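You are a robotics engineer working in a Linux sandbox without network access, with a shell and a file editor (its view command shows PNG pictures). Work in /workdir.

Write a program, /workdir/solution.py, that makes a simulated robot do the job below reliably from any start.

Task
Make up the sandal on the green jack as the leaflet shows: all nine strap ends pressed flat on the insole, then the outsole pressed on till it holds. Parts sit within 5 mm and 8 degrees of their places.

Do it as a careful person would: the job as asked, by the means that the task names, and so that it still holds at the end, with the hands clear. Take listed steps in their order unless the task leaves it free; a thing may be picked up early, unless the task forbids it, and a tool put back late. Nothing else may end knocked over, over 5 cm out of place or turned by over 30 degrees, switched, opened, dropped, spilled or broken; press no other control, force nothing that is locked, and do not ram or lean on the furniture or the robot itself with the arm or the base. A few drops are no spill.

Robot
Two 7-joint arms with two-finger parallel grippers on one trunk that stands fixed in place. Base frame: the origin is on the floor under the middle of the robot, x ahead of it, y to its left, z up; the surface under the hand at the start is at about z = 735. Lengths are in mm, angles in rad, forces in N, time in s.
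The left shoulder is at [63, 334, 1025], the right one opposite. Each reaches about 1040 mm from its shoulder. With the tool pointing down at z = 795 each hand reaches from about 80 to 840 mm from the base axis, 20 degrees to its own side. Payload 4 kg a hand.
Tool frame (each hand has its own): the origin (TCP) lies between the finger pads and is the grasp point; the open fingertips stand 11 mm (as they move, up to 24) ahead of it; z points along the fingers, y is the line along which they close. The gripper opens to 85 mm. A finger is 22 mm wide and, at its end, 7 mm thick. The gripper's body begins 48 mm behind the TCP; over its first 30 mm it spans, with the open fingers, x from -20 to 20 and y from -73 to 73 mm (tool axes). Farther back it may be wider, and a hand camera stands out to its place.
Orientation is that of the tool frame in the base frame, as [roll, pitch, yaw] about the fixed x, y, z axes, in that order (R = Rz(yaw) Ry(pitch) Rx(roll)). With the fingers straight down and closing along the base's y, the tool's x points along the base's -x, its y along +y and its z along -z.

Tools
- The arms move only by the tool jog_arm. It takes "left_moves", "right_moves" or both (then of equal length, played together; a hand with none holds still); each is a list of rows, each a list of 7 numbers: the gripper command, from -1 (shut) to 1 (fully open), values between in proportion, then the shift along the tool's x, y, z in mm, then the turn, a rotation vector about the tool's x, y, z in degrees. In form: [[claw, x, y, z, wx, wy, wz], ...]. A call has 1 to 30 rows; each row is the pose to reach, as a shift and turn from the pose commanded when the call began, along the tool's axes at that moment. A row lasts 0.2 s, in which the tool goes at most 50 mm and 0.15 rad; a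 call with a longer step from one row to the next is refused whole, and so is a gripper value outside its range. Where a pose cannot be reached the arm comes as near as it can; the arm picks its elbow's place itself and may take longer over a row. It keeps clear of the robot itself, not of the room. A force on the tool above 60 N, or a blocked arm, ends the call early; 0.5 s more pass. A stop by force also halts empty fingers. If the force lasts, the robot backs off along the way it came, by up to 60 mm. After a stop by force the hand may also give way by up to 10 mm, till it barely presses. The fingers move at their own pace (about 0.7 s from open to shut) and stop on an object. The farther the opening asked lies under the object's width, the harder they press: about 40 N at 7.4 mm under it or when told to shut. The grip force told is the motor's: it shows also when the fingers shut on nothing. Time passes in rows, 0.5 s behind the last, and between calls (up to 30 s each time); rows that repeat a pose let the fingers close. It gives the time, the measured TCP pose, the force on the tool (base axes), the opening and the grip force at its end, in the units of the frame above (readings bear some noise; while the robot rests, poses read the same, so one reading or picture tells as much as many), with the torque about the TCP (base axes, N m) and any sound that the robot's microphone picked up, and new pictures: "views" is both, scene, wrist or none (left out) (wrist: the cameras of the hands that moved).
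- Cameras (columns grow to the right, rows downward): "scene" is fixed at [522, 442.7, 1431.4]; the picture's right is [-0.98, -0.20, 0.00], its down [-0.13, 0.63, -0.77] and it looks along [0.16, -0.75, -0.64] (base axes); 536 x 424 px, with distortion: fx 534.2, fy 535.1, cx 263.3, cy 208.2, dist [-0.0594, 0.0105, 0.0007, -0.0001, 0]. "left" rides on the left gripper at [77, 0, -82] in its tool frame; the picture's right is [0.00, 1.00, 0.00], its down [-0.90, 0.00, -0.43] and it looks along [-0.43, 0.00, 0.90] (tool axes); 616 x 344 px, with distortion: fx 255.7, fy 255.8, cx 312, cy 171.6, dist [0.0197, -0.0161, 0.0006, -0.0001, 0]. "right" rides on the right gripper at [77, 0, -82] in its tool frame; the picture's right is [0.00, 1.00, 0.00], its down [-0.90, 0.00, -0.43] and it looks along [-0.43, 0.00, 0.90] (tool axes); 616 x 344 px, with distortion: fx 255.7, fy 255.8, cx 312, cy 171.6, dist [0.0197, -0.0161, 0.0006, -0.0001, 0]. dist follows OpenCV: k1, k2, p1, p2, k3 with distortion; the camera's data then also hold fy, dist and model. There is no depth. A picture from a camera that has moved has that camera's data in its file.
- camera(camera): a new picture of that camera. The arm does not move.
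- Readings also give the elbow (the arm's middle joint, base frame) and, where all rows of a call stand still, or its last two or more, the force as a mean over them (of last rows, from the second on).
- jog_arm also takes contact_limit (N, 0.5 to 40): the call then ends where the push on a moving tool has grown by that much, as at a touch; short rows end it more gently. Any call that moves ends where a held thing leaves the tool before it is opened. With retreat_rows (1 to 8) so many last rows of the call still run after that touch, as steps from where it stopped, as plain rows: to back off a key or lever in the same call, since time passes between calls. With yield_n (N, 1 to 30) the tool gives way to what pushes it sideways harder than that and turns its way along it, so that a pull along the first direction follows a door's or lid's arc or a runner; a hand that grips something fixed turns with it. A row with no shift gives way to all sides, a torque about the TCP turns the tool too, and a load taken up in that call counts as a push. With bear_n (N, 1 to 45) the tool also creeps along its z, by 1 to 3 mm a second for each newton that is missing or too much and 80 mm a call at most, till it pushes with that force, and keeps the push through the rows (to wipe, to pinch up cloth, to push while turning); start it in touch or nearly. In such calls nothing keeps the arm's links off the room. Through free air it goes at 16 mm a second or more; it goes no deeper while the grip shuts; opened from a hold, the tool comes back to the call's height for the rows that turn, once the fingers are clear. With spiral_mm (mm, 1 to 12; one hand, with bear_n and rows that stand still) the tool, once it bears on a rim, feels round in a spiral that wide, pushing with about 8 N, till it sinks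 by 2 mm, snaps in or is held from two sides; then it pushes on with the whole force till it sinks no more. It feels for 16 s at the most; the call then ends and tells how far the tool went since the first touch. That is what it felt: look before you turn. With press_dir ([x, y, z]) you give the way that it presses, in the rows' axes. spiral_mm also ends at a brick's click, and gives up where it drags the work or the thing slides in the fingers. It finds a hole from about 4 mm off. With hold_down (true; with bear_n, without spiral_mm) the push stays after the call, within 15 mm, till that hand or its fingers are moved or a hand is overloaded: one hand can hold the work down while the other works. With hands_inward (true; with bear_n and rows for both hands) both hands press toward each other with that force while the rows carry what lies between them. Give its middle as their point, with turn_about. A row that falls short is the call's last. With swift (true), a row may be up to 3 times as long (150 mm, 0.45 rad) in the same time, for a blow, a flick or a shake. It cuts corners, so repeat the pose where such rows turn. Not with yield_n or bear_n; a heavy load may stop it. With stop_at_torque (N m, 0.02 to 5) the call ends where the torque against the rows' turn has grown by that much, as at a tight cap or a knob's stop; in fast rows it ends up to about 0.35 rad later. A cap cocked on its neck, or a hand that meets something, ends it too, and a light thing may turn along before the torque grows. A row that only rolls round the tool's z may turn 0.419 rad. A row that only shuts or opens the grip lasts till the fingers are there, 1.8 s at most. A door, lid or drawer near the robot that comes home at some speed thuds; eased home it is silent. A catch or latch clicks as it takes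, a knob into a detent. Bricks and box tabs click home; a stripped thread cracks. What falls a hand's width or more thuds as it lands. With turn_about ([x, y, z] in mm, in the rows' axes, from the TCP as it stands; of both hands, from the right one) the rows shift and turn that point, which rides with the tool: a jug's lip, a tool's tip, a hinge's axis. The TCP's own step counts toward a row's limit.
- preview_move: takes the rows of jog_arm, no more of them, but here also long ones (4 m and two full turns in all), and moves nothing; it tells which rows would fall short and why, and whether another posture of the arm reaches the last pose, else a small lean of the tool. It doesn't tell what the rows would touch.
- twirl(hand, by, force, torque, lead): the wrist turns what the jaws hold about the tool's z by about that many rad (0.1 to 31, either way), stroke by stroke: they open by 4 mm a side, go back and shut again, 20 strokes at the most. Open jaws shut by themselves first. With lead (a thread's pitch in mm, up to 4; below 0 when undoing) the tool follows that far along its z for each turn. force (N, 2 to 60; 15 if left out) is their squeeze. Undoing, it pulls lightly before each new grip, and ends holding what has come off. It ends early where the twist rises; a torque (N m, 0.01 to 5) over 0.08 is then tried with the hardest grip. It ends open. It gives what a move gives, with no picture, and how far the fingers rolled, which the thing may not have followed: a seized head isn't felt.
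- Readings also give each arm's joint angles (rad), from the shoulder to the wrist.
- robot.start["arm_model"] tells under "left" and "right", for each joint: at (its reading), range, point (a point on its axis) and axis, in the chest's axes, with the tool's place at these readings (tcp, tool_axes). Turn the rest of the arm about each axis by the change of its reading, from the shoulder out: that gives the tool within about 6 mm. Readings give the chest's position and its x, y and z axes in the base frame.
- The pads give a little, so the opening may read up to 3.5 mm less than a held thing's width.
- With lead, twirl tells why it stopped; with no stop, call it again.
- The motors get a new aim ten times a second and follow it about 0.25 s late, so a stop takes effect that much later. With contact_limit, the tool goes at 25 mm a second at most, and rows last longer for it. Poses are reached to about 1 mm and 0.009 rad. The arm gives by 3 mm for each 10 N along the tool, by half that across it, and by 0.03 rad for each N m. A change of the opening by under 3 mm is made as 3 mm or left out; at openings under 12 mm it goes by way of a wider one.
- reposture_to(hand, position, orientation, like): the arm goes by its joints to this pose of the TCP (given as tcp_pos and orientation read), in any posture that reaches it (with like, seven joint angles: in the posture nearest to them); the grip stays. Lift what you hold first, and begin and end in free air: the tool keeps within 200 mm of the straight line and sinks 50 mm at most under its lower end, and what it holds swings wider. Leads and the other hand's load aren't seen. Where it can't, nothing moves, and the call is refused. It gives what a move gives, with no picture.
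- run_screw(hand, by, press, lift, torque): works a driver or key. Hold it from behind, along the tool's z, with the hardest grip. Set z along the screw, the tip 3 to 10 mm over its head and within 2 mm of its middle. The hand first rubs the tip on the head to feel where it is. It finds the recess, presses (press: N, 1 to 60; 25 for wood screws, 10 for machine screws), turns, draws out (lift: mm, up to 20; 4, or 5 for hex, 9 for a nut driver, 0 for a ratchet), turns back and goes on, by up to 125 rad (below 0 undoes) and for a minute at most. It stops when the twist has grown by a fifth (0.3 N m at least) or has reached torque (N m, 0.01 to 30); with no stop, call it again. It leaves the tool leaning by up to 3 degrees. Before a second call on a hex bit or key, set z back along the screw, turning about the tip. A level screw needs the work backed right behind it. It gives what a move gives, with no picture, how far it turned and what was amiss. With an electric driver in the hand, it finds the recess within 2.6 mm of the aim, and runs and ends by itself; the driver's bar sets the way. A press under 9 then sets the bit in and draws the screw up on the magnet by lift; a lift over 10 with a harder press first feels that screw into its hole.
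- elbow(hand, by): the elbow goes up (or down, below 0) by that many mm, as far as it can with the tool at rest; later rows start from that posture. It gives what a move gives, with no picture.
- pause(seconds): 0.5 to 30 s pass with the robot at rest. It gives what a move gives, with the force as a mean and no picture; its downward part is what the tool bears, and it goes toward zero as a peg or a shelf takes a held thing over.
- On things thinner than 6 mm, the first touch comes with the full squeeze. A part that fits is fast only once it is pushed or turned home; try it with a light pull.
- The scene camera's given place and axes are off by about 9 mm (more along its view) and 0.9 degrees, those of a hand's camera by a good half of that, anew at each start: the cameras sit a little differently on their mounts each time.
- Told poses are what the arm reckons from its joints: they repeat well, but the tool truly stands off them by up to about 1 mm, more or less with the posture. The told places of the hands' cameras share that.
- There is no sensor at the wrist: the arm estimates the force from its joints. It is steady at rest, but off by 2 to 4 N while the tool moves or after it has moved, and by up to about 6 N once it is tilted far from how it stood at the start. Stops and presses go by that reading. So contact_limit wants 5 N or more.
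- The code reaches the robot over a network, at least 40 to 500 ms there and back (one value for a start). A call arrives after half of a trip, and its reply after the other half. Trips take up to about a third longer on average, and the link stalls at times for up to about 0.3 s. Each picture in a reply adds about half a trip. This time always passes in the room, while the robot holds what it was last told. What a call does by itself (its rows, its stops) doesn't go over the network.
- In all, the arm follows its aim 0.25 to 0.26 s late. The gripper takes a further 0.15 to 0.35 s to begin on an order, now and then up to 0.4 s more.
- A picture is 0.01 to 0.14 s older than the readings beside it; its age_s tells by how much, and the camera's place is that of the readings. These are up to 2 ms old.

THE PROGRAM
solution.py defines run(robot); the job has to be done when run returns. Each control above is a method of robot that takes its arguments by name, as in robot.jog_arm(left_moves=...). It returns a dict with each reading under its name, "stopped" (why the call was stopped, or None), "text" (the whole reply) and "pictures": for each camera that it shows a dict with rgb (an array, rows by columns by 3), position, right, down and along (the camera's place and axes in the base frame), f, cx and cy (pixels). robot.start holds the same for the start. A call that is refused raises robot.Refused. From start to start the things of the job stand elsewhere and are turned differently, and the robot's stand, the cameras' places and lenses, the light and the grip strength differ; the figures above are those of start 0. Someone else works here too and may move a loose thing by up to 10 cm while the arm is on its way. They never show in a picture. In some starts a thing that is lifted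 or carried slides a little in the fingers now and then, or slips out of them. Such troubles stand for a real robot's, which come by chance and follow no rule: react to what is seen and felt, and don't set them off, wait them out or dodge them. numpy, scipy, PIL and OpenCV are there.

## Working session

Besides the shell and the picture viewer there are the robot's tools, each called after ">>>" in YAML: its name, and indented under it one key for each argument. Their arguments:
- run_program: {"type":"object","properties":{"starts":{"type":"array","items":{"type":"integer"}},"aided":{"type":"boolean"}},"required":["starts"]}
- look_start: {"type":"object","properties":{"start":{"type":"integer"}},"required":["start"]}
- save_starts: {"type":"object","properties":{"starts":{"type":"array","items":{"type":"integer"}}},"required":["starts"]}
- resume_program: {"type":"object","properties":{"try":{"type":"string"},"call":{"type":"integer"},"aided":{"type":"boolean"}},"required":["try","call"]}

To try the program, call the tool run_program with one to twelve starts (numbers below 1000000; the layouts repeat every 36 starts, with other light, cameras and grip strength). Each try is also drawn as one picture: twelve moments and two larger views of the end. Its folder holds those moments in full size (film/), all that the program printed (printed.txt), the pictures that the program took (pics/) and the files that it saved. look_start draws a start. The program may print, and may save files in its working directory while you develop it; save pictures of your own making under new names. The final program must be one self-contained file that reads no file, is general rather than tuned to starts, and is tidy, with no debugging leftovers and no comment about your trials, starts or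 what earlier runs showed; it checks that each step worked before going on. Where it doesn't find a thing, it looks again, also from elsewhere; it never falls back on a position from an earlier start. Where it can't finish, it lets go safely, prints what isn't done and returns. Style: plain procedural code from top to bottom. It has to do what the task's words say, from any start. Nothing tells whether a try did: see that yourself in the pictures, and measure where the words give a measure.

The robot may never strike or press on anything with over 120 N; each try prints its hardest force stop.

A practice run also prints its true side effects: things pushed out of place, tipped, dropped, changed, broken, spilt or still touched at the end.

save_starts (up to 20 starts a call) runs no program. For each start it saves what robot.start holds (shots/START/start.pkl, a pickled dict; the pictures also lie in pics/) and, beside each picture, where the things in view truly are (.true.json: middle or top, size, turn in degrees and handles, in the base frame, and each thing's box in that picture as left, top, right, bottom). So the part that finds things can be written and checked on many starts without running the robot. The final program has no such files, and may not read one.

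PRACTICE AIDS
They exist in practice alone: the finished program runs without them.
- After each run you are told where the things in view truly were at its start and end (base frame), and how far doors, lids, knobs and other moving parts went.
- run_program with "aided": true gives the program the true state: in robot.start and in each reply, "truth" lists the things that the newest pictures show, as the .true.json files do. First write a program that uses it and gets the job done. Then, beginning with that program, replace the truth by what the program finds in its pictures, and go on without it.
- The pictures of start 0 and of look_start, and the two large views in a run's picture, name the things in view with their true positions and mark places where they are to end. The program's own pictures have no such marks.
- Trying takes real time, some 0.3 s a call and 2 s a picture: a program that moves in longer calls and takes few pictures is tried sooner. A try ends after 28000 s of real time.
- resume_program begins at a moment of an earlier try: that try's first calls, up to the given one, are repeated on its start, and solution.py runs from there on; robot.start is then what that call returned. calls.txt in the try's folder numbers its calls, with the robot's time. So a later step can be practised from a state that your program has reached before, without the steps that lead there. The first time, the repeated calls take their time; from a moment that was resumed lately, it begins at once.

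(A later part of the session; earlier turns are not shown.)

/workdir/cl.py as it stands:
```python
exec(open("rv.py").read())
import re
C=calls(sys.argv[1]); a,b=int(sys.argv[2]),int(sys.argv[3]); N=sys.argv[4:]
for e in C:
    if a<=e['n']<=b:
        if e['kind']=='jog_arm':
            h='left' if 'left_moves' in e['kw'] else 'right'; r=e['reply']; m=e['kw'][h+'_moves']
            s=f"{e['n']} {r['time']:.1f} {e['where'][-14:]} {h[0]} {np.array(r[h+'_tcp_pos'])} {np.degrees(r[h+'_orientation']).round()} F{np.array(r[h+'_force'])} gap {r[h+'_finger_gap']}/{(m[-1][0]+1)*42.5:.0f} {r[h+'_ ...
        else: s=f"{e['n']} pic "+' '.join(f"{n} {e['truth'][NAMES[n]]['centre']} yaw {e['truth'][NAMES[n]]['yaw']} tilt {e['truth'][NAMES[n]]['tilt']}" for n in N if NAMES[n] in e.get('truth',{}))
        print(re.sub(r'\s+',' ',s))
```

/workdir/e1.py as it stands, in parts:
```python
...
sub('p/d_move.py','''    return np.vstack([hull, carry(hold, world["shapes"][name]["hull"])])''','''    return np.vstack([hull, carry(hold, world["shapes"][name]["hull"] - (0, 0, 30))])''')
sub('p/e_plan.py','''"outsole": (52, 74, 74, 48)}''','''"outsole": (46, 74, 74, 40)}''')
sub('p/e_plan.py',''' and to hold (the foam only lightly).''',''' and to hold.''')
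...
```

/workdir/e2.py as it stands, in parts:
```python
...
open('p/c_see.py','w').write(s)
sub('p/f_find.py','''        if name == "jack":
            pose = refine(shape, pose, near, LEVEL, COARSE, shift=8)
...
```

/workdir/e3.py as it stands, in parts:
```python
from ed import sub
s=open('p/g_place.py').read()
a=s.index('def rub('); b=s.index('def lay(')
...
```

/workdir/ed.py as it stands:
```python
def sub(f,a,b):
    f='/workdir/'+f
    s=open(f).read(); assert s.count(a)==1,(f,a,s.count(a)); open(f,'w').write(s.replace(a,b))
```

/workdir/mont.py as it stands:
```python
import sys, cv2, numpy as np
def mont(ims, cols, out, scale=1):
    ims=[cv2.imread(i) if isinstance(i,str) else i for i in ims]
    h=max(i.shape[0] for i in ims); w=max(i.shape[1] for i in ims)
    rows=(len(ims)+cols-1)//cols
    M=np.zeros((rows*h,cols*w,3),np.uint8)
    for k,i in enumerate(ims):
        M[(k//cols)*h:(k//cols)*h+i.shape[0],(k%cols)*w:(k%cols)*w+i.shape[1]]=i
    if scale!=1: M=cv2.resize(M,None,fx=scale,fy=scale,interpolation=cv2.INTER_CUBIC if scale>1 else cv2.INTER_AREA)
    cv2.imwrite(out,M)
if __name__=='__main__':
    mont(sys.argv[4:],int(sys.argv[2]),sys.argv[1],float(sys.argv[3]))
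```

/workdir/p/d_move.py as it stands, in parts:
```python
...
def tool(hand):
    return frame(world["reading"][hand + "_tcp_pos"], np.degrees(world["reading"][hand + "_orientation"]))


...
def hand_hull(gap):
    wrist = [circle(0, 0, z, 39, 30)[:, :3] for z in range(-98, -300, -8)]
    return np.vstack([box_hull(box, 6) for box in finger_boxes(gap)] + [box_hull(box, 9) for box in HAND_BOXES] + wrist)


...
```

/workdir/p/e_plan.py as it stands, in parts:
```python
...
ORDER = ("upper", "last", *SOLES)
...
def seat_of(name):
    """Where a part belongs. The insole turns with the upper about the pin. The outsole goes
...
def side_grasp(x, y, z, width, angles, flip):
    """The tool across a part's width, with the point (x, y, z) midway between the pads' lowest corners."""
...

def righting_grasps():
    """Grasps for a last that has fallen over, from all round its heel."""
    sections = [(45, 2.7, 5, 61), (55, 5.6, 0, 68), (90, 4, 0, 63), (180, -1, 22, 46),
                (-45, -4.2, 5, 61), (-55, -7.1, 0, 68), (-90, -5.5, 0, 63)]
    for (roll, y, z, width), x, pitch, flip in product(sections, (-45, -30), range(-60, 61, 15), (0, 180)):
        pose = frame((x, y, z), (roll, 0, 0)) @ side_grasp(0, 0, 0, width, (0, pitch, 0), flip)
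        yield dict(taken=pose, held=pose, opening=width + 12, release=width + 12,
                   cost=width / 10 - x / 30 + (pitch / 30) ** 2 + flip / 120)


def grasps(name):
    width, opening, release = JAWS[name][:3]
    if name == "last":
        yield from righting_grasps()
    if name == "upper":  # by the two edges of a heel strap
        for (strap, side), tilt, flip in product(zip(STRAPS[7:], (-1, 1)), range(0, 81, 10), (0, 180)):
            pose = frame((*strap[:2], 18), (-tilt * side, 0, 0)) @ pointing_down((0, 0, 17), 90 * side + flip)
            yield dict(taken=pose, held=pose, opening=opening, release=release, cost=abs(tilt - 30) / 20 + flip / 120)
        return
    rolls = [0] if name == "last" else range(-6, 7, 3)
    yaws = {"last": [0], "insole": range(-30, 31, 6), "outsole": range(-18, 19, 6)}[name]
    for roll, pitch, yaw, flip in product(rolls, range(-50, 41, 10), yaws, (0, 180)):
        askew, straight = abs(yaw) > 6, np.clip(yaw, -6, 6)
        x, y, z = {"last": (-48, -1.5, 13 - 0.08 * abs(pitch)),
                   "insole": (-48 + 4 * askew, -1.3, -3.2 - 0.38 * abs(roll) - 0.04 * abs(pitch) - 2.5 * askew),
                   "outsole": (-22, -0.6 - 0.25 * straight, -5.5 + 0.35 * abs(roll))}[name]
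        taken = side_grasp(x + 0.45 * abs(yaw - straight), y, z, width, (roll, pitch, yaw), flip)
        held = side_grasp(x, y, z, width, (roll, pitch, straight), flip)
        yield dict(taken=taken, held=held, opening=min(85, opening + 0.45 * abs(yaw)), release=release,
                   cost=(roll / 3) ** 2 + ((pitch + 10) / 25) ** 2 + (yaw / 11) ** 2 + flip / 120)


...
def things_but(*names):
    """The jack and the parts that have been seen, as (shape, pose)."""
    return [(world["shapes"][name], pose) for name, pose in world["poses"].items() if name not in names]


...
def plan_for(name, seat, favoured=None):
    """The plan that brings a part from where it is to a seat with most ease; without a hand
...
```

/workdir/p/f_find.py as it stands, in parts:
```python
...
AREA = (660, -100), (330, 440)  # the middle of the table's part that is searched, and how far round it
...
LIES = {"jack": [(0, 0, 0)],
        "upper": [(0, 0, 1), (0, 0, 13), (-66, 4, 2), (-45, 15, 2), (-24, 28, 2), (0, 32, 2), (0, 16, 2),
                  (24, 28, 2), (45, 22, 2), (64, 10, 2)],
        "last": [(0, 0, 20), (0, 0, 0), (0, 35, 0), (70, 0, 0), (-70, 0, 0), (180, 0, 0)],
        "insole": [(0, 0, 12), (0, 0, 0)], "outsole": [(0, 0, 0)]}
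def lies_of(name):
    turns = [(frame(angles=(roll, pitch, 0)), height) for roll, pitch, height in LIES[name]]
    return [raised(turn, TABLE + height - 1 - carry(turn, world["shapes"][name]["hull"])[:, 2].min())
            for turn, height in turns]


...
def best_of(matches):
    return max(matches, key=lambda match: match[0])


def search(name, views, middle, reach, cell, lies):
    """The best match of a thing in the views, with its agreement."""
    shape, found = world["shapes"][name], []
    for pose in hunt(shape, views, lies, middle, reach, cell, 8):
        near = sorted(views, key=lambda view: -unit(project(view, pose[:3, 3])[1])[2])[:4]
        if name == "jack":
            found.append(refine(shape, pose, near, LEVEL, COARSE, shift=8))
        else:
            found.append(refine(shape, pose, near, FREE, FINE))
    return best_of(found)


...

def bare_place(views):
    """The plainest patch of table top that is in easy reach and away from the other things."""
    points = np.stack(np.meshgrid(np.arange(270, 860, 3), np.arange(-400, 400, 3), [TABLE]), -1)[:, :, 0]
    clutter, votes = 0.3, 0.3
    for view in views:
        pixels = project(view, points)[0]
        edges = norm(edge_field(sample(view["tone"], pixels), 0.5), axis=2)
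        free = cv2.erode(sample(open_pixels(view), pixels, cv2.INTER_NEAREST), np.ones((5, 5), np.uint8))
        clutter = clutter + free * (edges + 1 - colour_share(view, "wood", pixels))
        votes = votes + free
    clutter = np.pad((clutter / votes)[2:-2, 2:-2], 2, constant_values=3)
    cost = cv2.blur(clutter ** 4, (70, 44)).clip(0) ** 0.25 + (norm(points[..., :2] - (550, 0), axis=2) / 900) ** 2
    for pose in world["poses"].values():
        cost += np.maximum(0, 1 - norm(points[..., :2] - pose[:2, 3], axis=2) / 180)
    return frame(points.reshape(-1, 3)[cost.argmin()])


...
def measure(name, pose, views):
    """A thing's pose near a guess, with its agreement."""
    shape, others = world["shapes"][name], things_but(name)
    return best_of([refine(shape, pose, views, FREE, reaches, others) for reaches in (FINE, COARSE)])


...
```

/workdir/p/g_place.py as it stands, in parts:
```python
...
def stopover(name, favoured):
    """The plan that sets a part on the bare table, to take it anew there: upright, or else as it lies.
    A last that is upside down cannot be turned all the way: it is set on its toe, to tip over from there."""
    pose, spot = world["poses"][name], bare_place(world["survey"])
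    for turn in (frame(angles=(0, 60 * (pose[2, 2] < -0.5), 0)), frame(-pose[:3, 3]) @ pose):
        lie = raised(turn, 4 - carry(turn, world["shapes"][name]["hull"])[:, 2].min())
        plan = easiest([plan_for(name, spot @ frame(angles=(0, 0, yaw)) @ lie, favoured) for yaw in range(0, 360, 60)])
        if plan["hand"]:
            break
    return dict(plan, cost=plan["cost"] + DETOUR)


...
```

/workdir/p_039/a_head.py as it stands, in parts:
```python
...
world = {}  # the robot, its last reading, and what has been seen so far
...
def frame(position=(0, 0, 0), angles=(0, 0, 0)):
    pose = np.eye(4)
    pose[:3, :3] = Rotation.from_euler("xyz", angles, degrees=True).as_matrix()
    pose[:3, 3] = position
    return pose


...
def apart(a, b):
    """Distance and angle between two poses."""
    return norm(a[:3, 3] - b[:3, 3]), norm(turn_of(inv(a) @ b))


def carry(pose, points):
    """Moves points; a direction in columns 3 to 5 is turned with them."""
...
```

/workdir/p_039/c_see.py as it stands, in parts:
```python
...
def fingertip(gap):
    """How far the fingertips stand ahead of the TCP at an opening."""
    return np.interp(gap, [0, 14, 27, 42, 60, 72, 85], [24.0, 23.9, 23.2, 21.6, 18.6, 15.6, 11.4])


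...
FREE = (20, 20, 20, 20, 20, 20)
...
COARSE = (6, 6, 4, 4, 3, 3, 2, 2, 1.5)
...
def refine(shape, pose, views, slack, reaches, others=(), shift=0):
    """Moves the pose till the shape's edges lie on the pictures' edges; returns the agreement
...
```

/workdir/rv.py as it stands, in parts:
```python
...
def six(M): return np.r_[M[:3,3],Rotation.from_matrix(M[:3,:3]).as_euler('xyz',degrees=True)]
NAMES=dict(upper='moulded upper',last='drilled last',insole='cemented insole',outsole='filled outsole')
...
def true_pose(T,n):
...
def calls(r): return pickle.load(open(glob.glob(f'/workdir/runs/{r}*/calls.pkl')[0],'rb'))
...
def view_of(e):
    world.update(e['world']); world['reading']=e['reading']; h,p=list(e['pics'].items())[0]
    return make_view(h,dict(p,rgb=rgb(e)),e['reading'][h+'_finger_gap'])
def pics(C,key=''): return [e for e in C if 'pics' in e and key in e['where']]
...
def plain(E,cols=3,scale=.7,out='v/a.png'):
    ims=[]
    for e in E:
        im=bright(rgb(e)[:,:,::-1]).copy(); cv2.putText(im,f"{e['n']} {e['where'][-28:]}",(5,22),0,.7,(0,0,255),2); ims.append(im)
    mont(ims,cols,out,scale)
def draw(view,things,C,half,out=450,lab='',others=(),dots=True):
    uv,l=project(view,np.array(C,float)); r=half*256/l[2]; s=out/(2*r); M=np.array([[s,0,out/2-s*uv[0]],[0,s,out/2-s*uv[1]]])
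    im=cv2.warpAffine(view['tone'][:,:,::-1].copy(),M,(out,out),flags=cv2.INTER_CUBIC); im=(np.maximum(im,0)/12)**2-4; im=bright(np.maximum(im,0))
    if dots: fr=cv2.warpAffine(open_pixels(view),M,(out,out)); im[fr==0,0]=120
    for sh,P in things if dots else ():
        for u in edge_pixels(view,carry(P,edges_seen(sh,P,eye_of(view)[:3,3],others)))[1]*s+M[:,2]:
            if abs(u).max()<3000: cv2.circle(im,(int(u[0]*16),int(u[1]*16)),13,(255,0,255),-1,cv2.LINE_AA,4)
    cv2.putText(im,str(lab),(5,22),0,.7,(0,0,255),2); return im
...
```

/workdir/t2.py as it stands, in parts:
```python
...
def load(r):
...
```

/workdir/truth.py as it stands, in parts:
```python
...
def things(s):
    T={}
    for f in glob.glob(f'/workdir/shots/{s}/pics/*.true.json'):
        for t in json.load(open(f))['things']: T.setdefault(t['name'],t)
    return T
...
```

```bash
cd /workdir && export OMP_NUM_THREADS=1 OPENBLAS_NUM_THREADS=1; cat > dl.py <<'E'
import sys,glob,re
for d in sorted(glob.glob(f'runs/{sys.argv[1]}*')):
    print('==',d[5:]); L=[l for l in open(d+'/log.txt').read().split('\n') if l]; out=[]
    for i,l in enumerate(L):
        w=re.sub(r'[\[\]]',' ',l).split(); k=w[2]
        if not w[0].isdigit() or int(w[0])<int(sys.argv[2]): continue
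        r=lambda a:','.join('%.0f'%float(x) for x in a)
        if k=='measure' and not (i+1<len(L) and L[i+1].split()[:3]==w[:3]): out.append(f"{w[0]}:m{w[4]}({r(w[6:12])})"+(f"e{r([sum(float(x)**2 for x in w[13:16])**.5])}t{w[-1]}" if 'err' in w else ''))
        elif k=='grip': out.append(f"\n {w[0]}:G{w[4][0]}{w[5][0]} s{w[7]} w{w[9]} r{w[12]} p{w[14]}")
        elif k=='held': out.append(f"h{w[3][0]}{w[4]}w{w[6]}({r(w[11:13])})t{w[-1]}")
        elif k=='lay' and w[3]=='False': out.append('LAYFAIL')
        elif k in('PUT','PLACED','FAIL','REFUSED'): out.append(k)
        elif k=='DROP': out.append(f'{w[0]}:DROP{w[3][:2]}')
        elif 'stop:' in l and 'force on the tool changed' not in l and 'stop:  sound' not in l: out.append(f"{w[0]}:STOP({l.split('): ')[1][:18]})")
    print(' '.join(out))
E
python dl.py 040 85
```

```text
== 040_start1014
87:m0.69(-75,-166,52,0,0,19)e1t0 93:m0.69(-75,-166,52,0,0,19)e1t0 
 100:GrT s0.63 w45.6 r-0 p-10 105:DROP84 111:m0.15(-69,-165,49,-3,-1,20)e130t180 111:m0.26(3,-180,18,-70,4,-96)e58t180 143:m0.73(53,-207,33,179,0,80)e1t180 
 149:GrT s0.60 w49.1 r-0 p-45 151:STOP(the held thing lef) LAYFAIL PUT 160:m0.17(55,-208,34,-180,-0,78)e31t171 160:m0.70(32,-226,42,-178,9,74)e1t171 
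 165:GrT s0.61 w49.1 r-0 p-45 hT0.61w49.1(-179,9)t171 hT0.61w49.1(-1,59)t59 hT0.57w49.1(0,61)t61 188:m0.09(-252,80,57,2,59,126)e51t75 188:m0.65(-215,93,23,76,-2,156)e2t75 194:m0.70(-215,93,23,75,-2,156)e2t75 
 202:GrT s0.56 w63.2 r90 p-17 203:STOP(the held thing lef) LAYFAIL PUT 213:m0.66(-210,90,23,76,-2,155)e2t75 
 218:GrT s0.62 w62.8 r90 p-29 hT0.47w62.8(76,-3)t75 hT0.48w62.8(75,-2)t75 hT0.45w62.8(76,-2)t75 hT0.45w62.8(76,-2)t76 hT0.45w62.8(76,-2)t75 LAYFAIL PUT 257:m0.68(-210,89,23,76,-2,156)e2t75 
 264:GrT s0.53 w62.8 r90 p-17 hT0.48w62.8(76,-3)t75 hT0.53w62.8(75,-3)t75 hT0.51w62.8(76,-3)t75 287:m0.32(-20,179,34,74,-9,155)e6t92 287:m0.36(-18,182,28,74,-3,150)e1t92 318:m0.33(255,438,4,-68,-5,-92)e376t92 318:m0.28(260,382,29,71,-6,-88)e342t92 351:m0.05(345,-154,16,68,18,103)e495t92 351:m0.36(465,-274,21,76,2,-24)e663t92 384:m0.17(469,-271,12,82,7,-25)e665t92 384:m0.37(344,-323,12,-72,-4,179)e621t92 416:m0.26(348,-325,-1,-69,-3,179)e625t92 416:m0.40(380,-419,17,-65,6,-87)e720t92 FAIL
== 040_start1016
90:m0.66(39,-161,52,0,-1,-36)e2t0 96:m0.67(39,-161,52,0,-1,-36)e2t0 
 103:GrT s0.56 w46.1 r-0 p-10 108:DROP36 114:m0.17(40,-158,54,6,1,-36)e68t75 114:m0.67(29,-219,25,75,-3,8)e1t75 120:m0.71(29,-220,24,75,-4,8)e2t75 
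 127:GrT s0.61 w62.9 r90 p-29 hT0.47w62.9(75,-4)t75 hT0.53w62.9(76,-3)t75 hT0.48w62.9(75,-4)t75 148:m0.65(-179,-150,24,75,-3,8)e2t75 
 154:GrT s0.57 w62.9 r90 p-29 hT0.53w62.9(76,-3)t75 hT0.51w62.9(75,-3)t75 hT0.49w62.9(75,-3)t75 176:m0.72(-4,-194,24,75,-3,7)e2t75 
 181:GrT s0.61 w56.4 r45 p15 hF0.19w51.9(75,-3)t58 hT0.30w51.9(-0,-5)t17 hT0.30w51.9(-0,0)t19 hT0.31w51.9(-0,-0)t19 207:m0.12(-179,-147,37,0,0,-7)e24t77 207:m0.56(-176,-129,23,-77,-4,-26)e1t77 
 212:GrT s0.49 w63.1 r-90 p29 hT0.42w63.1(-77,-3)t76 hT0.50w63.1(-78,-4)t77 hT0.53w63.1(-77,-3)t77 hT0.45w62.9(-77,-5)t77 hT0.47w62.9(-77,-4)t77 LAYFAIL PUT 251:m0.63(-178,-130,23,-77,-4,-29)e2t77 
 256:GrT s0.58 w63.1 r-90 p29 hT0.43w63.1(-77,-2)t77 hT0.52w63.1(-77,-4)t77 hT0.49w63.1(-77,-4)t77 hT0.45w63.1(-77,-5)t77 hT0.42w63.1(-77,-5)t77 LAYFAIL PUT 297:m0.64(-179,-132,23,-77,-4,-32)e1t77 
 304:GrT s0.57 w63.1 r-90 p29 hT0.42w63.1(-77,-4)t77 hT0.53w63.1(-77,-4)t77 hT0.48w63.1(-77,-3)t77 hT0.45w63.1(-77,-4)t77 hT0.47w63.1(-77,-5)t77 LAYFAIL PUT 343:m0.67(-181,-133,23,-77,-4,-33)e2t77 
 350:GrT s0.59 w62.9 r-90 p29 hT0.44w62.9(-77,-3)t77 hT0.56w62.9(-77,-5)t77 hT0.45w62.9(-77,-4)t77 hT0.41w62.9(-77,-4)t77 381:m0.45(-16,-189,29,-79,-8,-35)e6t77 381:m0.64(-17,-190,24,-77,-4,-37)e2t77 
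 388:GrF s0.48 w73.2 r-45 p15 395:m0.24(-18,-191,28,-79,-0,-39)e13t77 395:m0.65(-21,-203,24,-78,-4,-28)e1t77 
 402:GrT s0.56 w63.1 r-90 p29 hT0.47w63.1(-78,-4)t77 hT0.44w63.1(-78,-3)t78 hT0.54w63.1(-78,-4)t78 FAIL
== 040_start1019
90:m0.69(31,-185,52,-0,-1,13)e1t0 96:m0.70(30,-185,52,-0,-1,13)e1t0 
 103:GrT s0.60 w45.6 r-0 p-10 108:DROP74 114:m0.12(26,-183,56,10,4,13)e81t75 114:m0.76(96,-203,24,74,-4,66)e2t75 120:m0.74(97,-203,24,76,-4,66)e2t75 
 125:GrT s0.61 w63.2 r90 p-29 hT0.47w63.2(76,-4)t76 hT0.48w63.2(76,-4)t76 hT0.54w63.2(76,-4)t76 148:m0.65(-142,-124,25,77,-4,65)e1t75 
 153:GrT s0.55 w58.8 r45 p15 hT0.31w52.7(77,-12)t61 hT0.28w52.7(-0,-0)t18 hT0.28w52.7(-0,0)t18 174:m0.15(33,-180,35,4,-1,109)e9t36 174:m0.33(30,-182,29,4,-2,-86)e11t36 206:m0.32(9,5,53,-2,-1,6)e188t36 206:m0.32(-6,-2,27,-2,34,179)e184t36 237:m0.14(-167,290,22,79,-7,2)e514t36 237:m0.27(-215,216,23,74,-4,-179)e472t36 270:m0.31(198,-45,2,-81,2,-90)e209t36 270:m0.37(191,66,18,67,-8,93)e289t36 303:m0.33(9,5,52,-1,-1,6)e189t36 303:m0.34(-7,-2,24,-1,33,179)e184t36 FAIL
== 040_start1021
87:m0.69(-131,-66,52,-0,0,8)e1t0 93:m0.69(-131,-66,52,-0,0,8)e1t0 
 100:GrT s0.63 w46.0 r-0 p-10 105:DROP51 111:m0.13(-130,-66,52,-1,-0,8)e62t60 111:m0.32(-85,-72,28,68,11,-9)e12t60 143:m0.37(-82,-73,29,62,15,-12)e9t60 143:m0.33(-83,-72,27,67,11,-9)e10t60 175:m0.40(-81,-72,24,66,13,-10)e8t60 175:m0.42(-83,-72,24,67,9,-9)e10t60 
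 177:GrF s0.19 w72.8 r45 p-0 184:m0.39(-80,-74,28,61,16,-12)e6t60 184:m0.35(-83,-72,27,65,13,-10)e10t60 217:m0.37(-81,-74,29,62,15,-12)e8t60 217:m0.32(-84,-72,26,68,10,-9)e11t60 249:m0.43(-82,-72,24,67,11,-10)e9t60 249:m0.42(-82,-72,24,66,12,-10)e9t60 
 251:GrF s0.21 w72.8 r45 p-15 258:m0.69(-75,-75,27,59,19,-14)e1t60 
 265:GrT s0.59 w45.6 r0 p0 hT0.58w45.6(58,19)t60 hT0.52w45.2(-0,2)t4 hT0.52w44.8(0,4)t7 287:m0.57(7,-2,84,1,0,-0)e1t0 PLACED 293:m0.64(5,-0,82,-0,0,-1)e1t0 
 298:GrT s0.55 w45.6 r-0 p-10 304:DROP86 310:m0.10(-131,-66,55,1,0,7)e112t180 310:m0.70(-100,-170,32,179,0,30)e2t180 316:m0.74(-100,-171,32,180,-0,30)e1t180 
 322:GrT s0.58 w50.4 r0 p30 hT0.52w50.4(180,2)t180 hT0.56w50.4(0,60)t62 hT0.52w50.4(-0,60)t62 345:m0.09(-267,41,59,6,59,136)e49t75 345:m0.70(-233,43,23,76,-3,167)e2t75 351:m0.67(-233,43,23,75,-3,167)e2t75 
 358:GrT s0.55 w63.2 r90 p-17 hT0.56w63.2(75,-3)t75 hT0.48w63.2(76,-2)t76 hT0.56w63.2(76,-4)t76 381:m0.31(-103,171,27,74,-1,167)e6t96 381:m0.28(-61,124,23,-72,-6,174)e65t96 414:m0.30(-103,171,26,74,-0,167)e7t96 414:m0.28(-61,124,24,-72,-6,174)e65t96 446:m0.28(-102,171,24,74,-2,167)e8t96 446:m0.27(-93,186,26,2,34,-23)e13t96 480:m0.28(-103,170,28,75,-0,168)e6t96 480:m0.27(-54,109,22,-71,-8,-13)e82t96 513:m0.31(-103,171,27,74,-1,167)e6t96 513:m0.28(-149,209,23,-72,10,3)e59t96 FAIL
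```

```bash
cd /workdir && export OMP_NUM_THREADS=1 OPENBLAS_NUM_THREADS=1; python cl.py 040_start1016 218 228 last | cut -c1-150; python cl.py 040_start1016 385 387 last | cut -c1-150; cat > t.py <<'E'
exec(open("rv.py").read())
E=[]
for r,ns in (("1014",(287,)),("1021",(381,143)),("1016",(222,192)),("1019",(174,))):
    P=pics(calls("040_start"+r))
    E+=[min(P,key=lambda e:abs(e['n']-n)) for n in ns]
plain(E,2,.8)
for r,a,b in (("1016",181,200),("1019",153,168)):
    C=calls("040_start"+r); first=None
    for e in pics(C,'look_at_held'):
        if a<e['n']<b:
            v=view_of(e); h=v['hand']; hold=world['held'][h][1]; first=hold if first is None else first
            shape=dict(world['shapes']['last'],spots=np.zeros((0,3)))
            R=[refine(shape,tool(h)@first@frame((0,-20,31))@frame(angles=(k,0,0))@frame((0,20,-31)),[v],FREE,(8,8,6,4,3,2,2,1.5)) for k in (-10,-17,-24)]
            s,p=best_of(R); G=inv(p)@tool(h)
            print(r,e['n'],round(s,2),'tip',carry(G,(0,0,fingertip(52))),'y',G[:3,1],'z',G[:3,2],'was',carry(inv(first),(0,0,fingertip(61))),inv(first)[:3,2],'tilt %.0f'%np.degrees(np.arccos(p[2,2])),e['truth'][NAMES['last']]['tilt'])
E
python t.py
```

```text
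218 pic last [625.0, -307.0, 918.0] yaw -21.0 tilt 77
219 452.3 lace/bring/lay r [ 597.9 -299.8 841.5] [-167. -4. -21.] F[-0.3 -1.7 -2.9] gap 63.1/0 48.0N n4 
220 454.5 lace/bring/lay r [ 597.4 -299.4 811.5] [-167. -4. -21.] F[-0.2 -2.1 -2.9] gap 63.1/0 48.1N n4 
221 pic last [626.0, -307.0, 800.0] yaw -21.0 tilt 77
222 456.2 ing/lay/settle r [ 596.6 -299.3 809. ] [-167. -5. -21.] F[-1.9 -1.5 -1.6] gap 63.1/0 48.2N n2 
223 457.4 ing/lay/settle r [ 597.3 -299.9 809.2] [-167. -5. -22.] F[-2. 0.1 -1.9] gap 63.1/0 48.0N n2 
224 459.2 lace/bring/lay r [ 597.5 -299.4 786.8] [-167. -5. -21.] F[-2.9 0.1 2.8] gap 63.1/0 47.8N n5 
225 461.2 lace/bring/lay r [ 597.4 -300. 782.4] [-167. -4. -21.] F[-0.4 -0.5 -1.6] gap 62.9/0 47.6N n8 row 6 (right hand): the force on the tool 
226 462.7 lace/bring/lay r [ 597.3 -299.5 812.6] [-167. -4. -21.] F[ 0.7 -1.2 -1.5] gap 62.9/0 48.3N n4 
227 464.1 lace/bring/lay r [ 597. -299.7 811.8] [-167. -4. -22.] F[ 0.5 0.3 -1.2] gap 62.9/0 48.6N n2 
228 pic last [625.0, -308.0, 803.0] yaw -23.0 tilt 77
385 766.1 ace/bring/grip r [ 604.1 -271.6 783.4] [148. 9. -39.] F[-1.7 0.5 -0.6] gap 74.1/73 0.1N n7 row 6 (right hand): the force on the tool 
386 767.5 ace/bring/grip r [ 603.5 -273.6 783.1] [147. 8. -39.] F[-0.4 -0.2 -0.5] gap 74.1/73 0.0N n4 row 3 (right hand): the force on the tool 
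387 769.3 ng/grip/let_go r [ 603.5 -273.6 783.1] [147. 9. -39.] F[-0.4 -0.2 -0.3] gap 74.1/73 0.0N n5 
1016 185 0.22 tip [-30.2   5.4  15.5] y [ 0.  -0.9  0.4] z [-0.3 -0.4 -0.9] was [-31.2   2.    8.3] [-0.3 -0.7 -0.7] tilt 54 58
1016 187 0.25 tip [-29.8   2.7  14.5] y [ 0.1 -0.8  0.5] z [-0.3 -0.5 -0.8] was [-31.2   2.    8.3] [-0.3 -0.7 -0.7] tilt 12 17
1016 190 0.16 tip [-27.1   7.2  14.5] y [ 0.  -0.9  0.4] z [-0.3 -0.4 -0.9] was [-31.2   2.    8.3] [-0.3 -0.7 -0.7] tilt 22 19
1016 193 0.27 tip [-31.2   2.   13.9] y [ 0.1 -0.8  0.6] z [-0.3 -0.6 -0.8] was [-31.2   2.    8.3] [-0.3 -0.7 -0.7] tilt 9 19
1019 157 0.28 tip [-27.9   2.4  16. ] y [ 0.1 -0.9  0.4] z [-0.2 -0.4 -0.9] was [-33.1  -1.    7.5] [-0.3 -0.7 -0.7] tilt 58 61
1019 159 0.26 tip [-37.1  -0.8   8.8] y [-0.  -0.8  0.6] z [-0.2 -0.6 -0.8] was [-33.1  -1.    7.5] [-0.3 -0.7 -0.7] tilt 12 18
1019 162 0.28 tip [-32.5   5.2  14.2] y [-0.  -0.9  0.4] z [-0.3 -0.4 -0.9] was [-33.1  -1.    7.5] [-0.3 -0.7 -0.7] tilt 22 18
```

View /workdir/v/a.png

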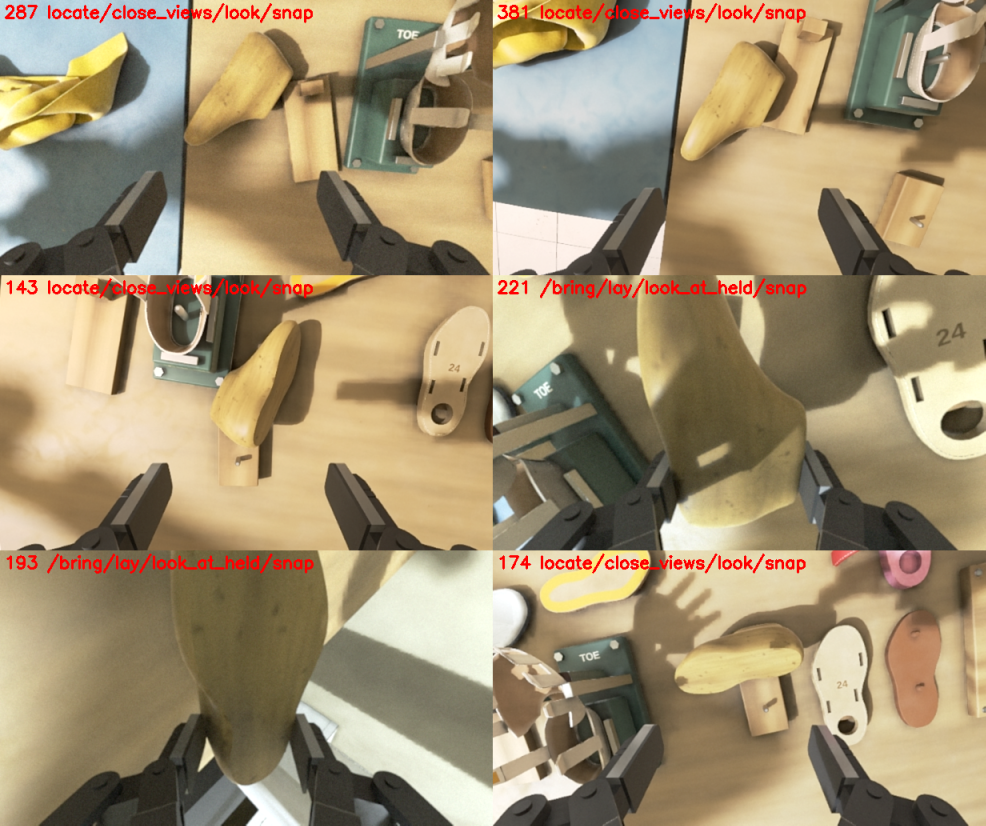

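```bash
cd /workdir && export OMP_NUM_THREADS=1 OPENBLAS_NUM_THREADS=1; cat > t.py <<'E'
exec(open("rv.py").read())
ims=[]
for r,a,b in (("1016",181,200),("1019",153,168)):
    C=calls("040_start"+r); first=None
    for e in pics(C,'look_at_held'):
        if a<e['n']<b:
            v=view_of(e); h=v['hand']; t=e['truth'][NAMES['last']]
            shape=dict(world['shapes']['last'],spots=np.zeros((0,3)))
            R=[refine(shape,frame(t['centre'],(k*t['tilt'],q,t['yaw'])),[v],FREE,(8,8,6,4,3,2,2,1.5)) for k in (-1,1) for q in (-6,0,6)]
            s,p=best_of(R); G=inv(p)@tool(h)
            print(r,e['n'],round(s,2),'tip',carry(G,(0,0,fingertip(52))),'roll %.0f'%np.degrees(np.arctan(G[2,1]/G[1,1])),'z',G[:3,2],six(p),t['centre'],t['tilt'])
            ims.append(draw(v,[(shape,p)],p[:3,3],75,330,e['n']))
mont(ims[:3]+ims[4:],3,'v/a.png',1)
E
python t.py
```

```text
1016 185 0.61 tip [-33.7   0.4  15.9] roll -29 z [-0.2 -0.5 -0.8] [ 629.3 -302.8  912.5   59.5   -0.8   13.2] [628.0, -302.0, 912.0] 58
1016 187 0.55 tip [-33.4  -0.1  16.2] roll -27 z [-0.2 -0.5 -0.9] [ 454.8 -288.8  937.3  -16.9    0.7   -3. ] [454.0, -287.0, 938.0] 17
1016 190 0.54 tip [-34.2  -0.8  16.2] roll -26 z [-0.2 -0.4 -0.9] [ 450.  -294.4  939.2  -19.8    6.4  -14.6] [449.0, -292.0, 940.0] 19
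1016 193 0.46 tip [-35.1  -0.9  15.9] roll -24 z [-0.2 -0.4 -0.9] [ 449.1 -294.4  799.6  -21.7    6.2  -14.5] [447.0, -292.0, 800.0] 19
1019 157 0.65 tip [-33.3  -0.7  14.4] roll -31 z [-0.2 -0.5 -0.8] [ 493.7 -272.5  909.8   62.9   -1.4   75.7] [494.0, -273.0, 910.0] 61
1019 159 0.63 tip [-33.6  -1.3  14.5] roll -30 z [-0.2 -0.5 -0.8] [ 696.  -293.4  941.   -15.1    5.5  109.5] [697.0, -294.0, 942.0] 18
1019 162 0.62 tip [-33.8  -1.1  14.4] roll -30 z [-0.2 -0.5 -0.8] [ 695.9 -292.1  798.8  -15.     5.4  109.7] [697.0, -293.0, 799.0] 18
```

View /workdir/v/a.png

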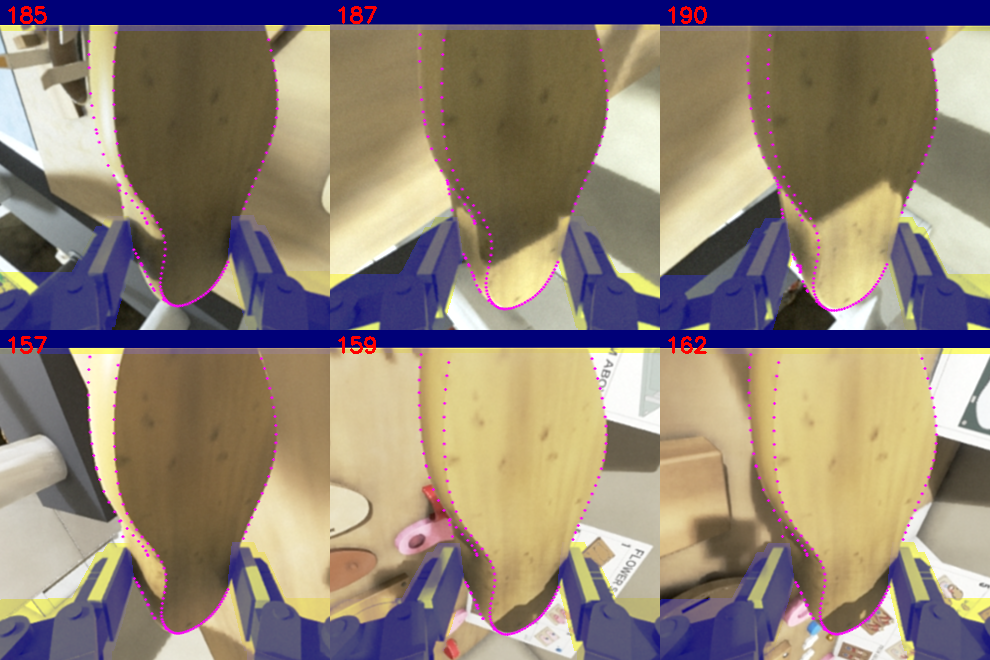

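```bash
cd /workdir && export OMP_NUM_THREADS=1 OPENBLAS_NUM_THREADS=1; cat > t_last.py <<'E'
exec(open("rv.py").read())
LIES['last']=[(0,0,20),(0,0,0),(0,35,0),(76,-4,0),(-77,-4,0),(180,0,0)]
for r,ns in (("1014",(111,287)),("1021",(111,143,175,184,381)),("1019",(174,)),("1016",(207,))):
    P=pics(calls("040_start"+r),'close_views')
    for n in ns:
        E=[e for e in P if e['n']<=n][-3:]; V=[view_of(e) for e in E]; t=E[-1]['truth'].get(NAMES['last']); g=world['poses']['last']
        t0=time.time(); s0,f=search('last',V,g[:2,3],(130,130),2,lies_of('last')+[frame((0,0,g[2,3]))])
        s,p=measure('last',f,V); out=f"{r}/{n} {t['centre']} y{t['yaw']} t{t['tilt']} | {s:.2f} {six(p).round()}"
        for it in range(2):
            s,p=best_of([(s,p)]+[refine(world['shapes']['last'],p@frame(angles=a),V,FREE,COARSE,things_but('last'),shift=8) for a in product((-16,0,16),(-10,0,10),[0])])
            out+=f" | {s:.2f} {six(p).round()}"
        print(' '.join(out.split()),round(time.time()-t0,1))
E
python t_last.py
```

```text
1014/111 [659.0, -413.0, 767.0] y74.0 t180 | 0.25 [ 515. -432. 752. -78. -3. 100.] | 0.27 [ 520. -428. 745. -82. -1. 108.] | 0.28 [ 519. -429. 740. -82. -5. 107.] 2.0
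1014/287 [623.0, -20.0, 763.0] y147.0 t92 | 0.34 [ 603. -108. 761. -78. -6. 8.] | 0.34 [ 603. -108. 761. -78. -6. 8.] | 0.34 [ 603. -108. 761. -78. -6. 8.] 2.1
1021/111 [550.0, -311.0, 761.0] y-24.0 t60 | 0.29 [ 566. -264. 758. -177. -2. -94.] | 0.30 [ 562. -265. 758. -157. 1. -97.] | 0.32 [ 560. -265. 760. -156. 1. -99.] 2.1
1021/143 [550.0, -311.0, 761.0] y-24.0 t60 | 0.28 [ 537. -345. 761. 70. -3. 157.] | 0.28 [ 538. -346. 762. 70. -7. 157.] | 0.28 [ 538. -346. 762. 70. -7. 157.] 2.0
1021/175 [550.0, -311.0, 761.0] y-24.0 t60 | 0.30 [ 548. -322. 764. -3. -1. 149.] | 0.31 [ 543. -322. 757. 9. -11. 150.] | 0.36 [ 543. -323. 754. 9. -11. 151.] 2.3
1021/184 [550.0, -311.0, 761.0] y-24.0 t60 | 0.35 [ 545. -319. 755. -3. -10. 150.] | 0.40 [ 542. -325. 754. 13. -9. 151.] | 0.40 [ 542. -325. 754. 13. -10. 151.] 2.2
1021/381 [564.0, -58.0, 764.0] y153.0 t96 | 0.29 [ 612. -121. 762. 77. -6. -12.] | 0.34 [ 611. -124. 751. 93. -8. -14.] | 0.34 [ 611. -124. 751. 93. -8. -14.] 1.7
1019/174 [690.0, -293.0, 765.0] y100.0 t36 | 0.33 [ 680. -297. 764. 4. -2. -75.] | 0.33 [ 675. -295. 754. -10. 4. -73.] | 0.36 [ 674. -293. 752. -10. -2. -73.] 2.2
1016/207 [452.0, -263.0, 758.0] y-20.0 t77 | 0.56 [ 452. -264. 758. -77. -4. -20.] | 0.56 [ 452. -264. 758. -77. -4. -20.] | 0.56 [ 452. -264. 758. -77. -4. -20.] 1.9
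```

```bash
cd /workdir && export OMP_NUM_THREADS=1 OPENBLAS_NUM_THREADS=1; python - <<'E'
from ed import sub
sub('p/f_find.py','''        "last": [(0, 0, 20), (0, 0, 0), (0, 35, 0), (70, 0, 0), (-70, 0, 0), (180, 0, 0)],''',
'''        "last": [(0, 0, 20), (0, 35, 0), *product((0, 38, -38, 57, -57, 76, -76, 95, -95, 180), (-16, -2, 14), [0])],''')
sub('p/f_find.py','''middle, reach, cell, 8):''','''middle, reach, cell, 6 + 2 * len(lies)):''')
E
cat > t_last.py <<'E'
exec(open("rv.py").read())
for r,ns in (("1014",(111,287)),("1021",(111,143,175,184,381)),("1019",(174,)),("1016",(207,))):
    A=calls("040_start"+r); P=pics(A,'close_views')
    for n in ns:
        E=[e for e in P if e['n']<=n][-3:]; V=[view_of(e) for e in E]; t=E[-1]['truth'].get(NAMES['last']); g=world['poses']['last']
        t0=time.time(); s0,f=search('last',V,g[:2,3],(130,130),2,lies_of('last')+[frame((0,0,g[2,3]))])
        s,p=measure('last',f,V); out=f"{r}/{n} {t['centre']} y{t['yaw']} t{t['tilt']} | {s0:.2f} {s:.2f} {six(p).round()} {time.time()-t0:.0f}s"
        V=[view_of(e) for e in pics(A,'survey') if n<e['n']<n+32]
        if len(V)==12:
            t0=time.time(); s,p=search('last',V,*AREA,3,lies_of('last')); out+=f" | {s:.2f} {six(p).round()} {time.time()-t0:.0f}s"
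        print(' '.join(out.split()),flush=True)
E
cat > t.py <<'E'
exec(open("rv.py").read())
for r in sorted(glob.glob('runs/03[489]*/calls.pkl')):
    A=pickle.load(open(r,'rb')); e0=pics(A,'close_views')[0]; E=pics(A,'survey')[:12]; V=[view_of(e) for e in E]; view_of(e0)
    T=[true_pose(e['truth'],'last') for e in E if NAMES['last'] in e['truth']][0]
    s,p=search('last',V,*AREA,3,lies_of('last')); print(r[5:-10],f"{s:.2f} {apart(p,T)[0]:.0f}/{apart(p,T)[1]:.0f}",end='; ',flush=True)
E
(timeout 570 python t.py > o0.txt 2>&1 &); python t_last.py; sleep 200; cat o0.txt
```

```text
1014/111 [659.0, -413.0, 767.0] y74.0 t180 | 0.30 0.31 [ 566. -489. 766. 180. -4. -165.] 3s | 0.64 [ 659. -413. 766. 180. 0. 74.] 7s
1014/287 [623.0, -20.0, 763.0] y147.0 t92 | 0.64 0.65 [623. -20. 762. 92. -5. 147.] 3s | 0.66 [622. -21. 761. 96. -7. 148.] 7s
1021/111 [550.0, -311.0, 761.0] y-24.0 t60 | 0.76 0.76 [ 550. -310. 760. 59. 20. -24.] 4s | 0.72 [ 550. -311. 760. 58. 19. -24.] 7s
1021/143 [550.0, -311.0, 761.0] y-24.0 t60 | 0.74 0.75 [ 550. -310. 760. 59. 20. -24.] 3s | 0.77 [ 550. -311. 760. 58. 19. -24.] 8s
1021/175 [550.0, -311.0, 761.0] y-24.0 t60 | 0.75 0.75 [ 550. -311. 759. 58. 19. -24.] 4s
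1021/184 [550.0, -311.0, 761.0] y-24.0 t60 | 0.72 0.74 [ 550. -310. 760. 59. 20. -24.] 4s | 0.71 [ 550. -311. 760. 58. 19. -24.] 7s
1021/381 [564.0, -58.0, 764.0] y153.0 t96 | 0.71 0.71 [564. -58. 763. 97. -6. 153.] 4s | 0.68 [562. -58. 763. 97. -5. 152.] 7s
1019/174 [690.0, -293.0, 765.0] y100.0 t36 | 0.60 0.65 [ 689. -293. 765. -36. 8. 100.] 3s | 0.71 [ 688. -292. 764. -35. 7. 100.] 8s
1016/207 [452.0, -263.0, 758.0] y-20.0 t77 | 0.55 0.56 [ 452. -264. 758. -77. -3. -20.] 3s
034_start24 0.77 1/1; 034_start25 0.77 1/1; 034_start26 0.59 1/0; 034_start29 0.70 3/1; 034_start30 0.66 1/1; 034_start35 0.64 1/2; 038_start101 0.70 2/1; 038_start104 0.65 1/3; 038_start106 0.65 1/1; 038_start108 0.70 3/2; 038_start109 0.67 1/1; 038_start110 0.57 1/2; 038_start111 0.67 2/1; 038_start112 0.74 1/1; 039_start1013 0.76 1/1; 039_start1014 0.72 1/1; 039_start1015 0.68 2/0; 039_start1016 0.65 2/1; 039_start1017 0.70 1/1; 039_start1018 0.73 2/1; 039_start1019 0.77 2/1; 039_start1020 0.75 1/1; 039_start1021 0.74 1/2; 039_start1022 0.75 1/1; 
```

```bash
cd /workdir && export OMP_NUM_THREADS=1 OPENBLAS_NUM_THREADS=1; python - <<'E'
from ed import sub
s=open('p/e_plan.py').read()
a=s.index('def righting_grasps'); b=s.index('def grasps')
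s=s[:a]+'''def righting_grasps():
    """Grasps for a last that has fallen over, from all round its heel: each with its roll, the fingertips'
    y and z, and the width there. Taken askew, the last rolls a little between the pads."""
    square = [(90, 4, 0, 63), (-90, -5.5, 0, 63), (180, -1, 22, 48)]
    askew = [[(45 * side, 3.5 * side - 0.8, z, 61), (28 * side, -0.8, z + 7, 52)] for side in (-1, 1) for z in (5, 8)]
    for sections, pitch, flip in product([*zip(square, square), *askew], range(-60, 61, 15), (0, 180)):
        taken, held = [frame((-30, y, z), (roll, 0, 0)) @ side_grasp(0, 0, 0, width, (0, pitch, 0), flip)
                       for roll, y, z, width in sections]
        opening = sections[0][3] + 12
        yield dict(taken=taken, held=held, opening=opening, release=opening, cost=7 + (pitch / 30) ** 2 + flip / 120)


'''+s[b:]
open('p/e_plan.py','w').write(s)
sub('p/f_find.py','''def bare_place(views):
    """The plainest patch of table top that is in easy reach and away from the other things."""''','''def bare_place(views, things):
    """The plainest patch of table top that is in easy reach and away from the things."""''')
sub('p/f_find.py','''    for pose in world["poses"].values():
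        cost +=''','''    for _, pose in things:
        cost +=''')
sub('p/g_place.py','''bare_place(world["survey"])''','''bare_place(world["survey"], things_but(name))''')
E
cat > t.py <<'E'
exec(open("rv.py").read())
def d(p):
    if not p['hand']: return 'none'
    G=p['taken']; return f"{p['hand'][0]} c{p['cost']:.1f} o{p['opening']} z{G[2,3]:.0f} dir{-G[:3,2]} seat{six(p['seat']).round()}"
for r in ("1021","1016"):
  C=calls("040_start"+r)
  S=[view_of(e) for e in pics(C,'survey') if e['n']<30]
  view_of([e for e in pics(C) if e['n']>110][0])
  world.update(arm=pickle.load(open('shots/0/start.pkl','rb'))['arm_model'],chest=np.array([0,0,1024.8]),survey=S,grasps={n:list(grasps(n)) for n in ORDER},failed={n:[] for n in ORDER})
  B=bare_place(S,things_but('last'))
  for P in [B@frame((0,0,z),(roll,-4,yaw)) for roll,z in ((76,23),(-77,22.3)) for yaw in (0,90,180,270)]:
    world['poses']['last']=P; t=time.time()
    print(' '.join(f"{six(P).round()} {d(plan_for('last',seat_of('last'),'right'))} | {d(stopover('last','right'))} {time.time()-t:.0f}".split()))
E
python t.py
```

```text
[ 381. -163. 758. 76. -4. 0.] none | r c12.0 o75 z0 dir[0. 1. 0.] seat[ 381. -163. 765. 76. -4. 0.] 4
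[ 381. -163. 758. 76. -4. 90.] none | r c12.2 o75 z0 dir[0.3 1. 0. ] seat[ 381. -163. 765. 76. -4. 90.] 4
[ 381. -163. 758. 76. -4. 180.] none | r c13.5 o75 z0 dir[-0. 1. 0.] seat[ 381. -163. 765. 76. -4. 180.] 5
[ 381. -163. 758. 76. -4. -90.] none | r c12.0 o75 z0 dir[0. 1. 0.] seat[ 381. -163. 765. 76. -4. -90.] 5
[ 381. -163. 757. -77. -4. 0.] none | r c12.0 o75 z0 dir[ 0. -1. 0.] seat[ 381. -163. 764. -77. -4. 0.] 5
[ 381. -163. 757. -77. -4. 90.] none | r c12.0 o75 z0 dir[ 0. -1. 0.] seat[ 381. -163. 764. -77. -4. 90.] 5
[ 381. -163. 757. -77. -4. 180.] none | r c12.2 o75 z0 dir[ 0. -1. 0.] seat[ 381. -163. 764. -77. -4. -60.] 4
[ 381. -163. 757. -77. -4. -90.] none | r c12.2 o75 z0 dir[ 0.3 -1. 0. ] seat[ 381. -163. 764. -77. -4. -90.] 4
[ 453. -286. 758. 76. -4. 0.] none | r c12.0 o75 z0 dir[0. 1. 0.] seat[ 453. -286. 765. 76. -4. 0.] 4
[ 453. -286. 758. 76. -4. 90.] none | r c12.0 o75 z0 dir[0. 1. 0.] seat[ 453. -286. 765. 76. -4. 90.] 3
[ 453. -286. 758. 76. -4. 180.] none | r c13.5 o75 z0 dir[-0. 1. 0.] seat[ 453. -286. 765. 76. -4. 180.] 4
[ 453. -286. 758. 76. -4. -90.] none | r c12.0 o75 z0 dir[0. 1. 0.] seat[ 453. -286. 765. 76. -4. -90.] 4
[ 453. -286. 757. -77. -4. 0.] none | r c12.0 o75 z0 dir[ 0. -1. 0.] seat[ 453. -286. 764. -77. -4. 0.] 4
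[ 453. -286. 757. -77. -4. 90.] none | r c12.0 o75 z0 dir[ 0. -1. 0.] seat[ 453. -286. 764. -77. -4. 90.] 4
[ 453. -286. 757. -77. -4. 180.] none | r c13.1 o75 z0 dir[ 0.3 -1. 0. ] seat[ 453. -286. 764. -77. -4. 180.] 3
[ 453. -286. 757. -77. -4. -90.] none | r c12.0 o75 z0 dir[ 0. -1. 0.] seat[ 453. -286. 764. -77. -4. -90.] 3
```

```bash
cd /workdir && export OMP_NUM_THREADS=1 OPENBLAS_NUM_THREADS=1; cat > t2.py <<'E'
exec(open("rv.py").read())
sh=world['shapes']['last']; P=sh['skin'][...,:3].reshape(-1,3)
for side,lie in ((-1,frame((0,0,23),(76,-4,0))),(1,frame((0,0,22.6),(-77,-4,0)))):
  print('lowest',carry(lie,P)[:,2].min())
  for x0 in (-30,):
    S=P[abs(P[:,0]-x0)<11]
    for r in (45,50,55):
      R=frame(angles=(side*r,0,0)); L=carry(inv(R),S); B=L[(side*L[:,1]).argmax()]
      for past in (3,5):
        tip=B[2]-past; K=L[L[:,2]>tip]; A=K[(side*K[:,1]).argmin()]; w=abs(A[1]-B[1]); op=w+12
        mid=carry(R,(x0,B[1]+side*(3.5-op/2),tip))
        G=frame(mid,(side*r,0,0))@side_grasp(0,0,0,w,(0,0,0),0)
        print(side,r,past,'w %.1f'%w,mid,'low open %.1f'%carry(lie@G,hand_hull(op))[:,2].min(),'touch %.1f'%carry(lie@G,hand_hull(op-7))[:,2].min(),'edge h %.1f'%carry(lie@R,B)[2])
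E
python t2.py; python cl.py 040_start1016 179 181 | cut -c1-150;  python cl.py 040_start1019 151 153 | cut -c1-150
```

```text
lowest -3.269837498801351
-1 45 3 w 59.3 [-30.   -0.4   6.6] low open 1.2 touch 1.5 edge h 8.7
-1 45 5 w 60.4 [-30.   -1.5   4.8] low open -0.4 touch -0.1 edge h 8.7
-1 50 3 w 63.0 [-30.   -1.5   3.5] low open 2.3 touch 2.1 edge h 8.7
-1 50 5 w 64.1 [-30.   -2.7   1.8] low open 0.6 touch 0.3 edge h 8.7
-1 55 3 w 65.6 [-30.   -3.3   0.9] low open 3.3 touch 2.6 edge h 8.7
-1 55 5 w 66.8 [-30.   -4.6  -0.8] low open 1.6 touch 0.7 edge h 8.7
lowest -2.0476143375445766
1 45 3 w 59.2 [-30.   -1.4   6.7] low open 1.8 touch 2.2 edge h 8.3
1 45 5 w 60.2 [-30.   -0.3   4.9] low open 0.2 touch 0.6 edge h 8.3
1 50 3 w 61.5 [-30.    0.1   4.1] low open 2.8 touch 2.7 edge h 8.3
1 50 5 w 62.6 [-30.    1.3   2.4] low open 1.1 touch 1.0 edge h 8.3
1 55 3 w 65.2 [-30.    1.5   1. ] low open 3.9 touch 3.3 edge h 8.3
1 55 5 w 66.4 [-30.    2.8  -0.6] low open 2.1 touch 1.4 edge h 8.3
179 370.6 ng/grip/settle r [ 610.5 -346.9 797. ] [-149. 10. 21.] F[-0.5 -0.9 0.3] gap 73.2/73 0.0N n3 
180 372.9 ace/bring/grip r [ 606.5 -332.2 771.5] [-149. 10. 21.] F[-0.7 -0.8 -0.1] gap 73.2/73 0.4N n7 
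181 375.6 ace/bring/grip r [ 608.1 -332.6 776.1] [-149. 10. 21.] F[ 0.4 -0.1 6.5] gap 56.4/0 47.8N n6 
151 299.0 ng/grip/settle r [ 524.2 -309.3 796.9] [-148. 9. 85.] F[-0.3 -0.2 1.6] gap 73.3/73 0.1N n3 
152 301.3 ace/bring/grip r [ 509.2 -306.2 771.8] [-148. 9. 84.] F[ 0.1 -0.5 3.3] gap 73.3/73 0.0N n7 
153 303.8 ace/bring/grip r [ 509.8 -306.3 772.9] [-148. 9. 85.] F[ 1.4 -0.3 5.8] gap 58.8/0 35.6N n6 
```

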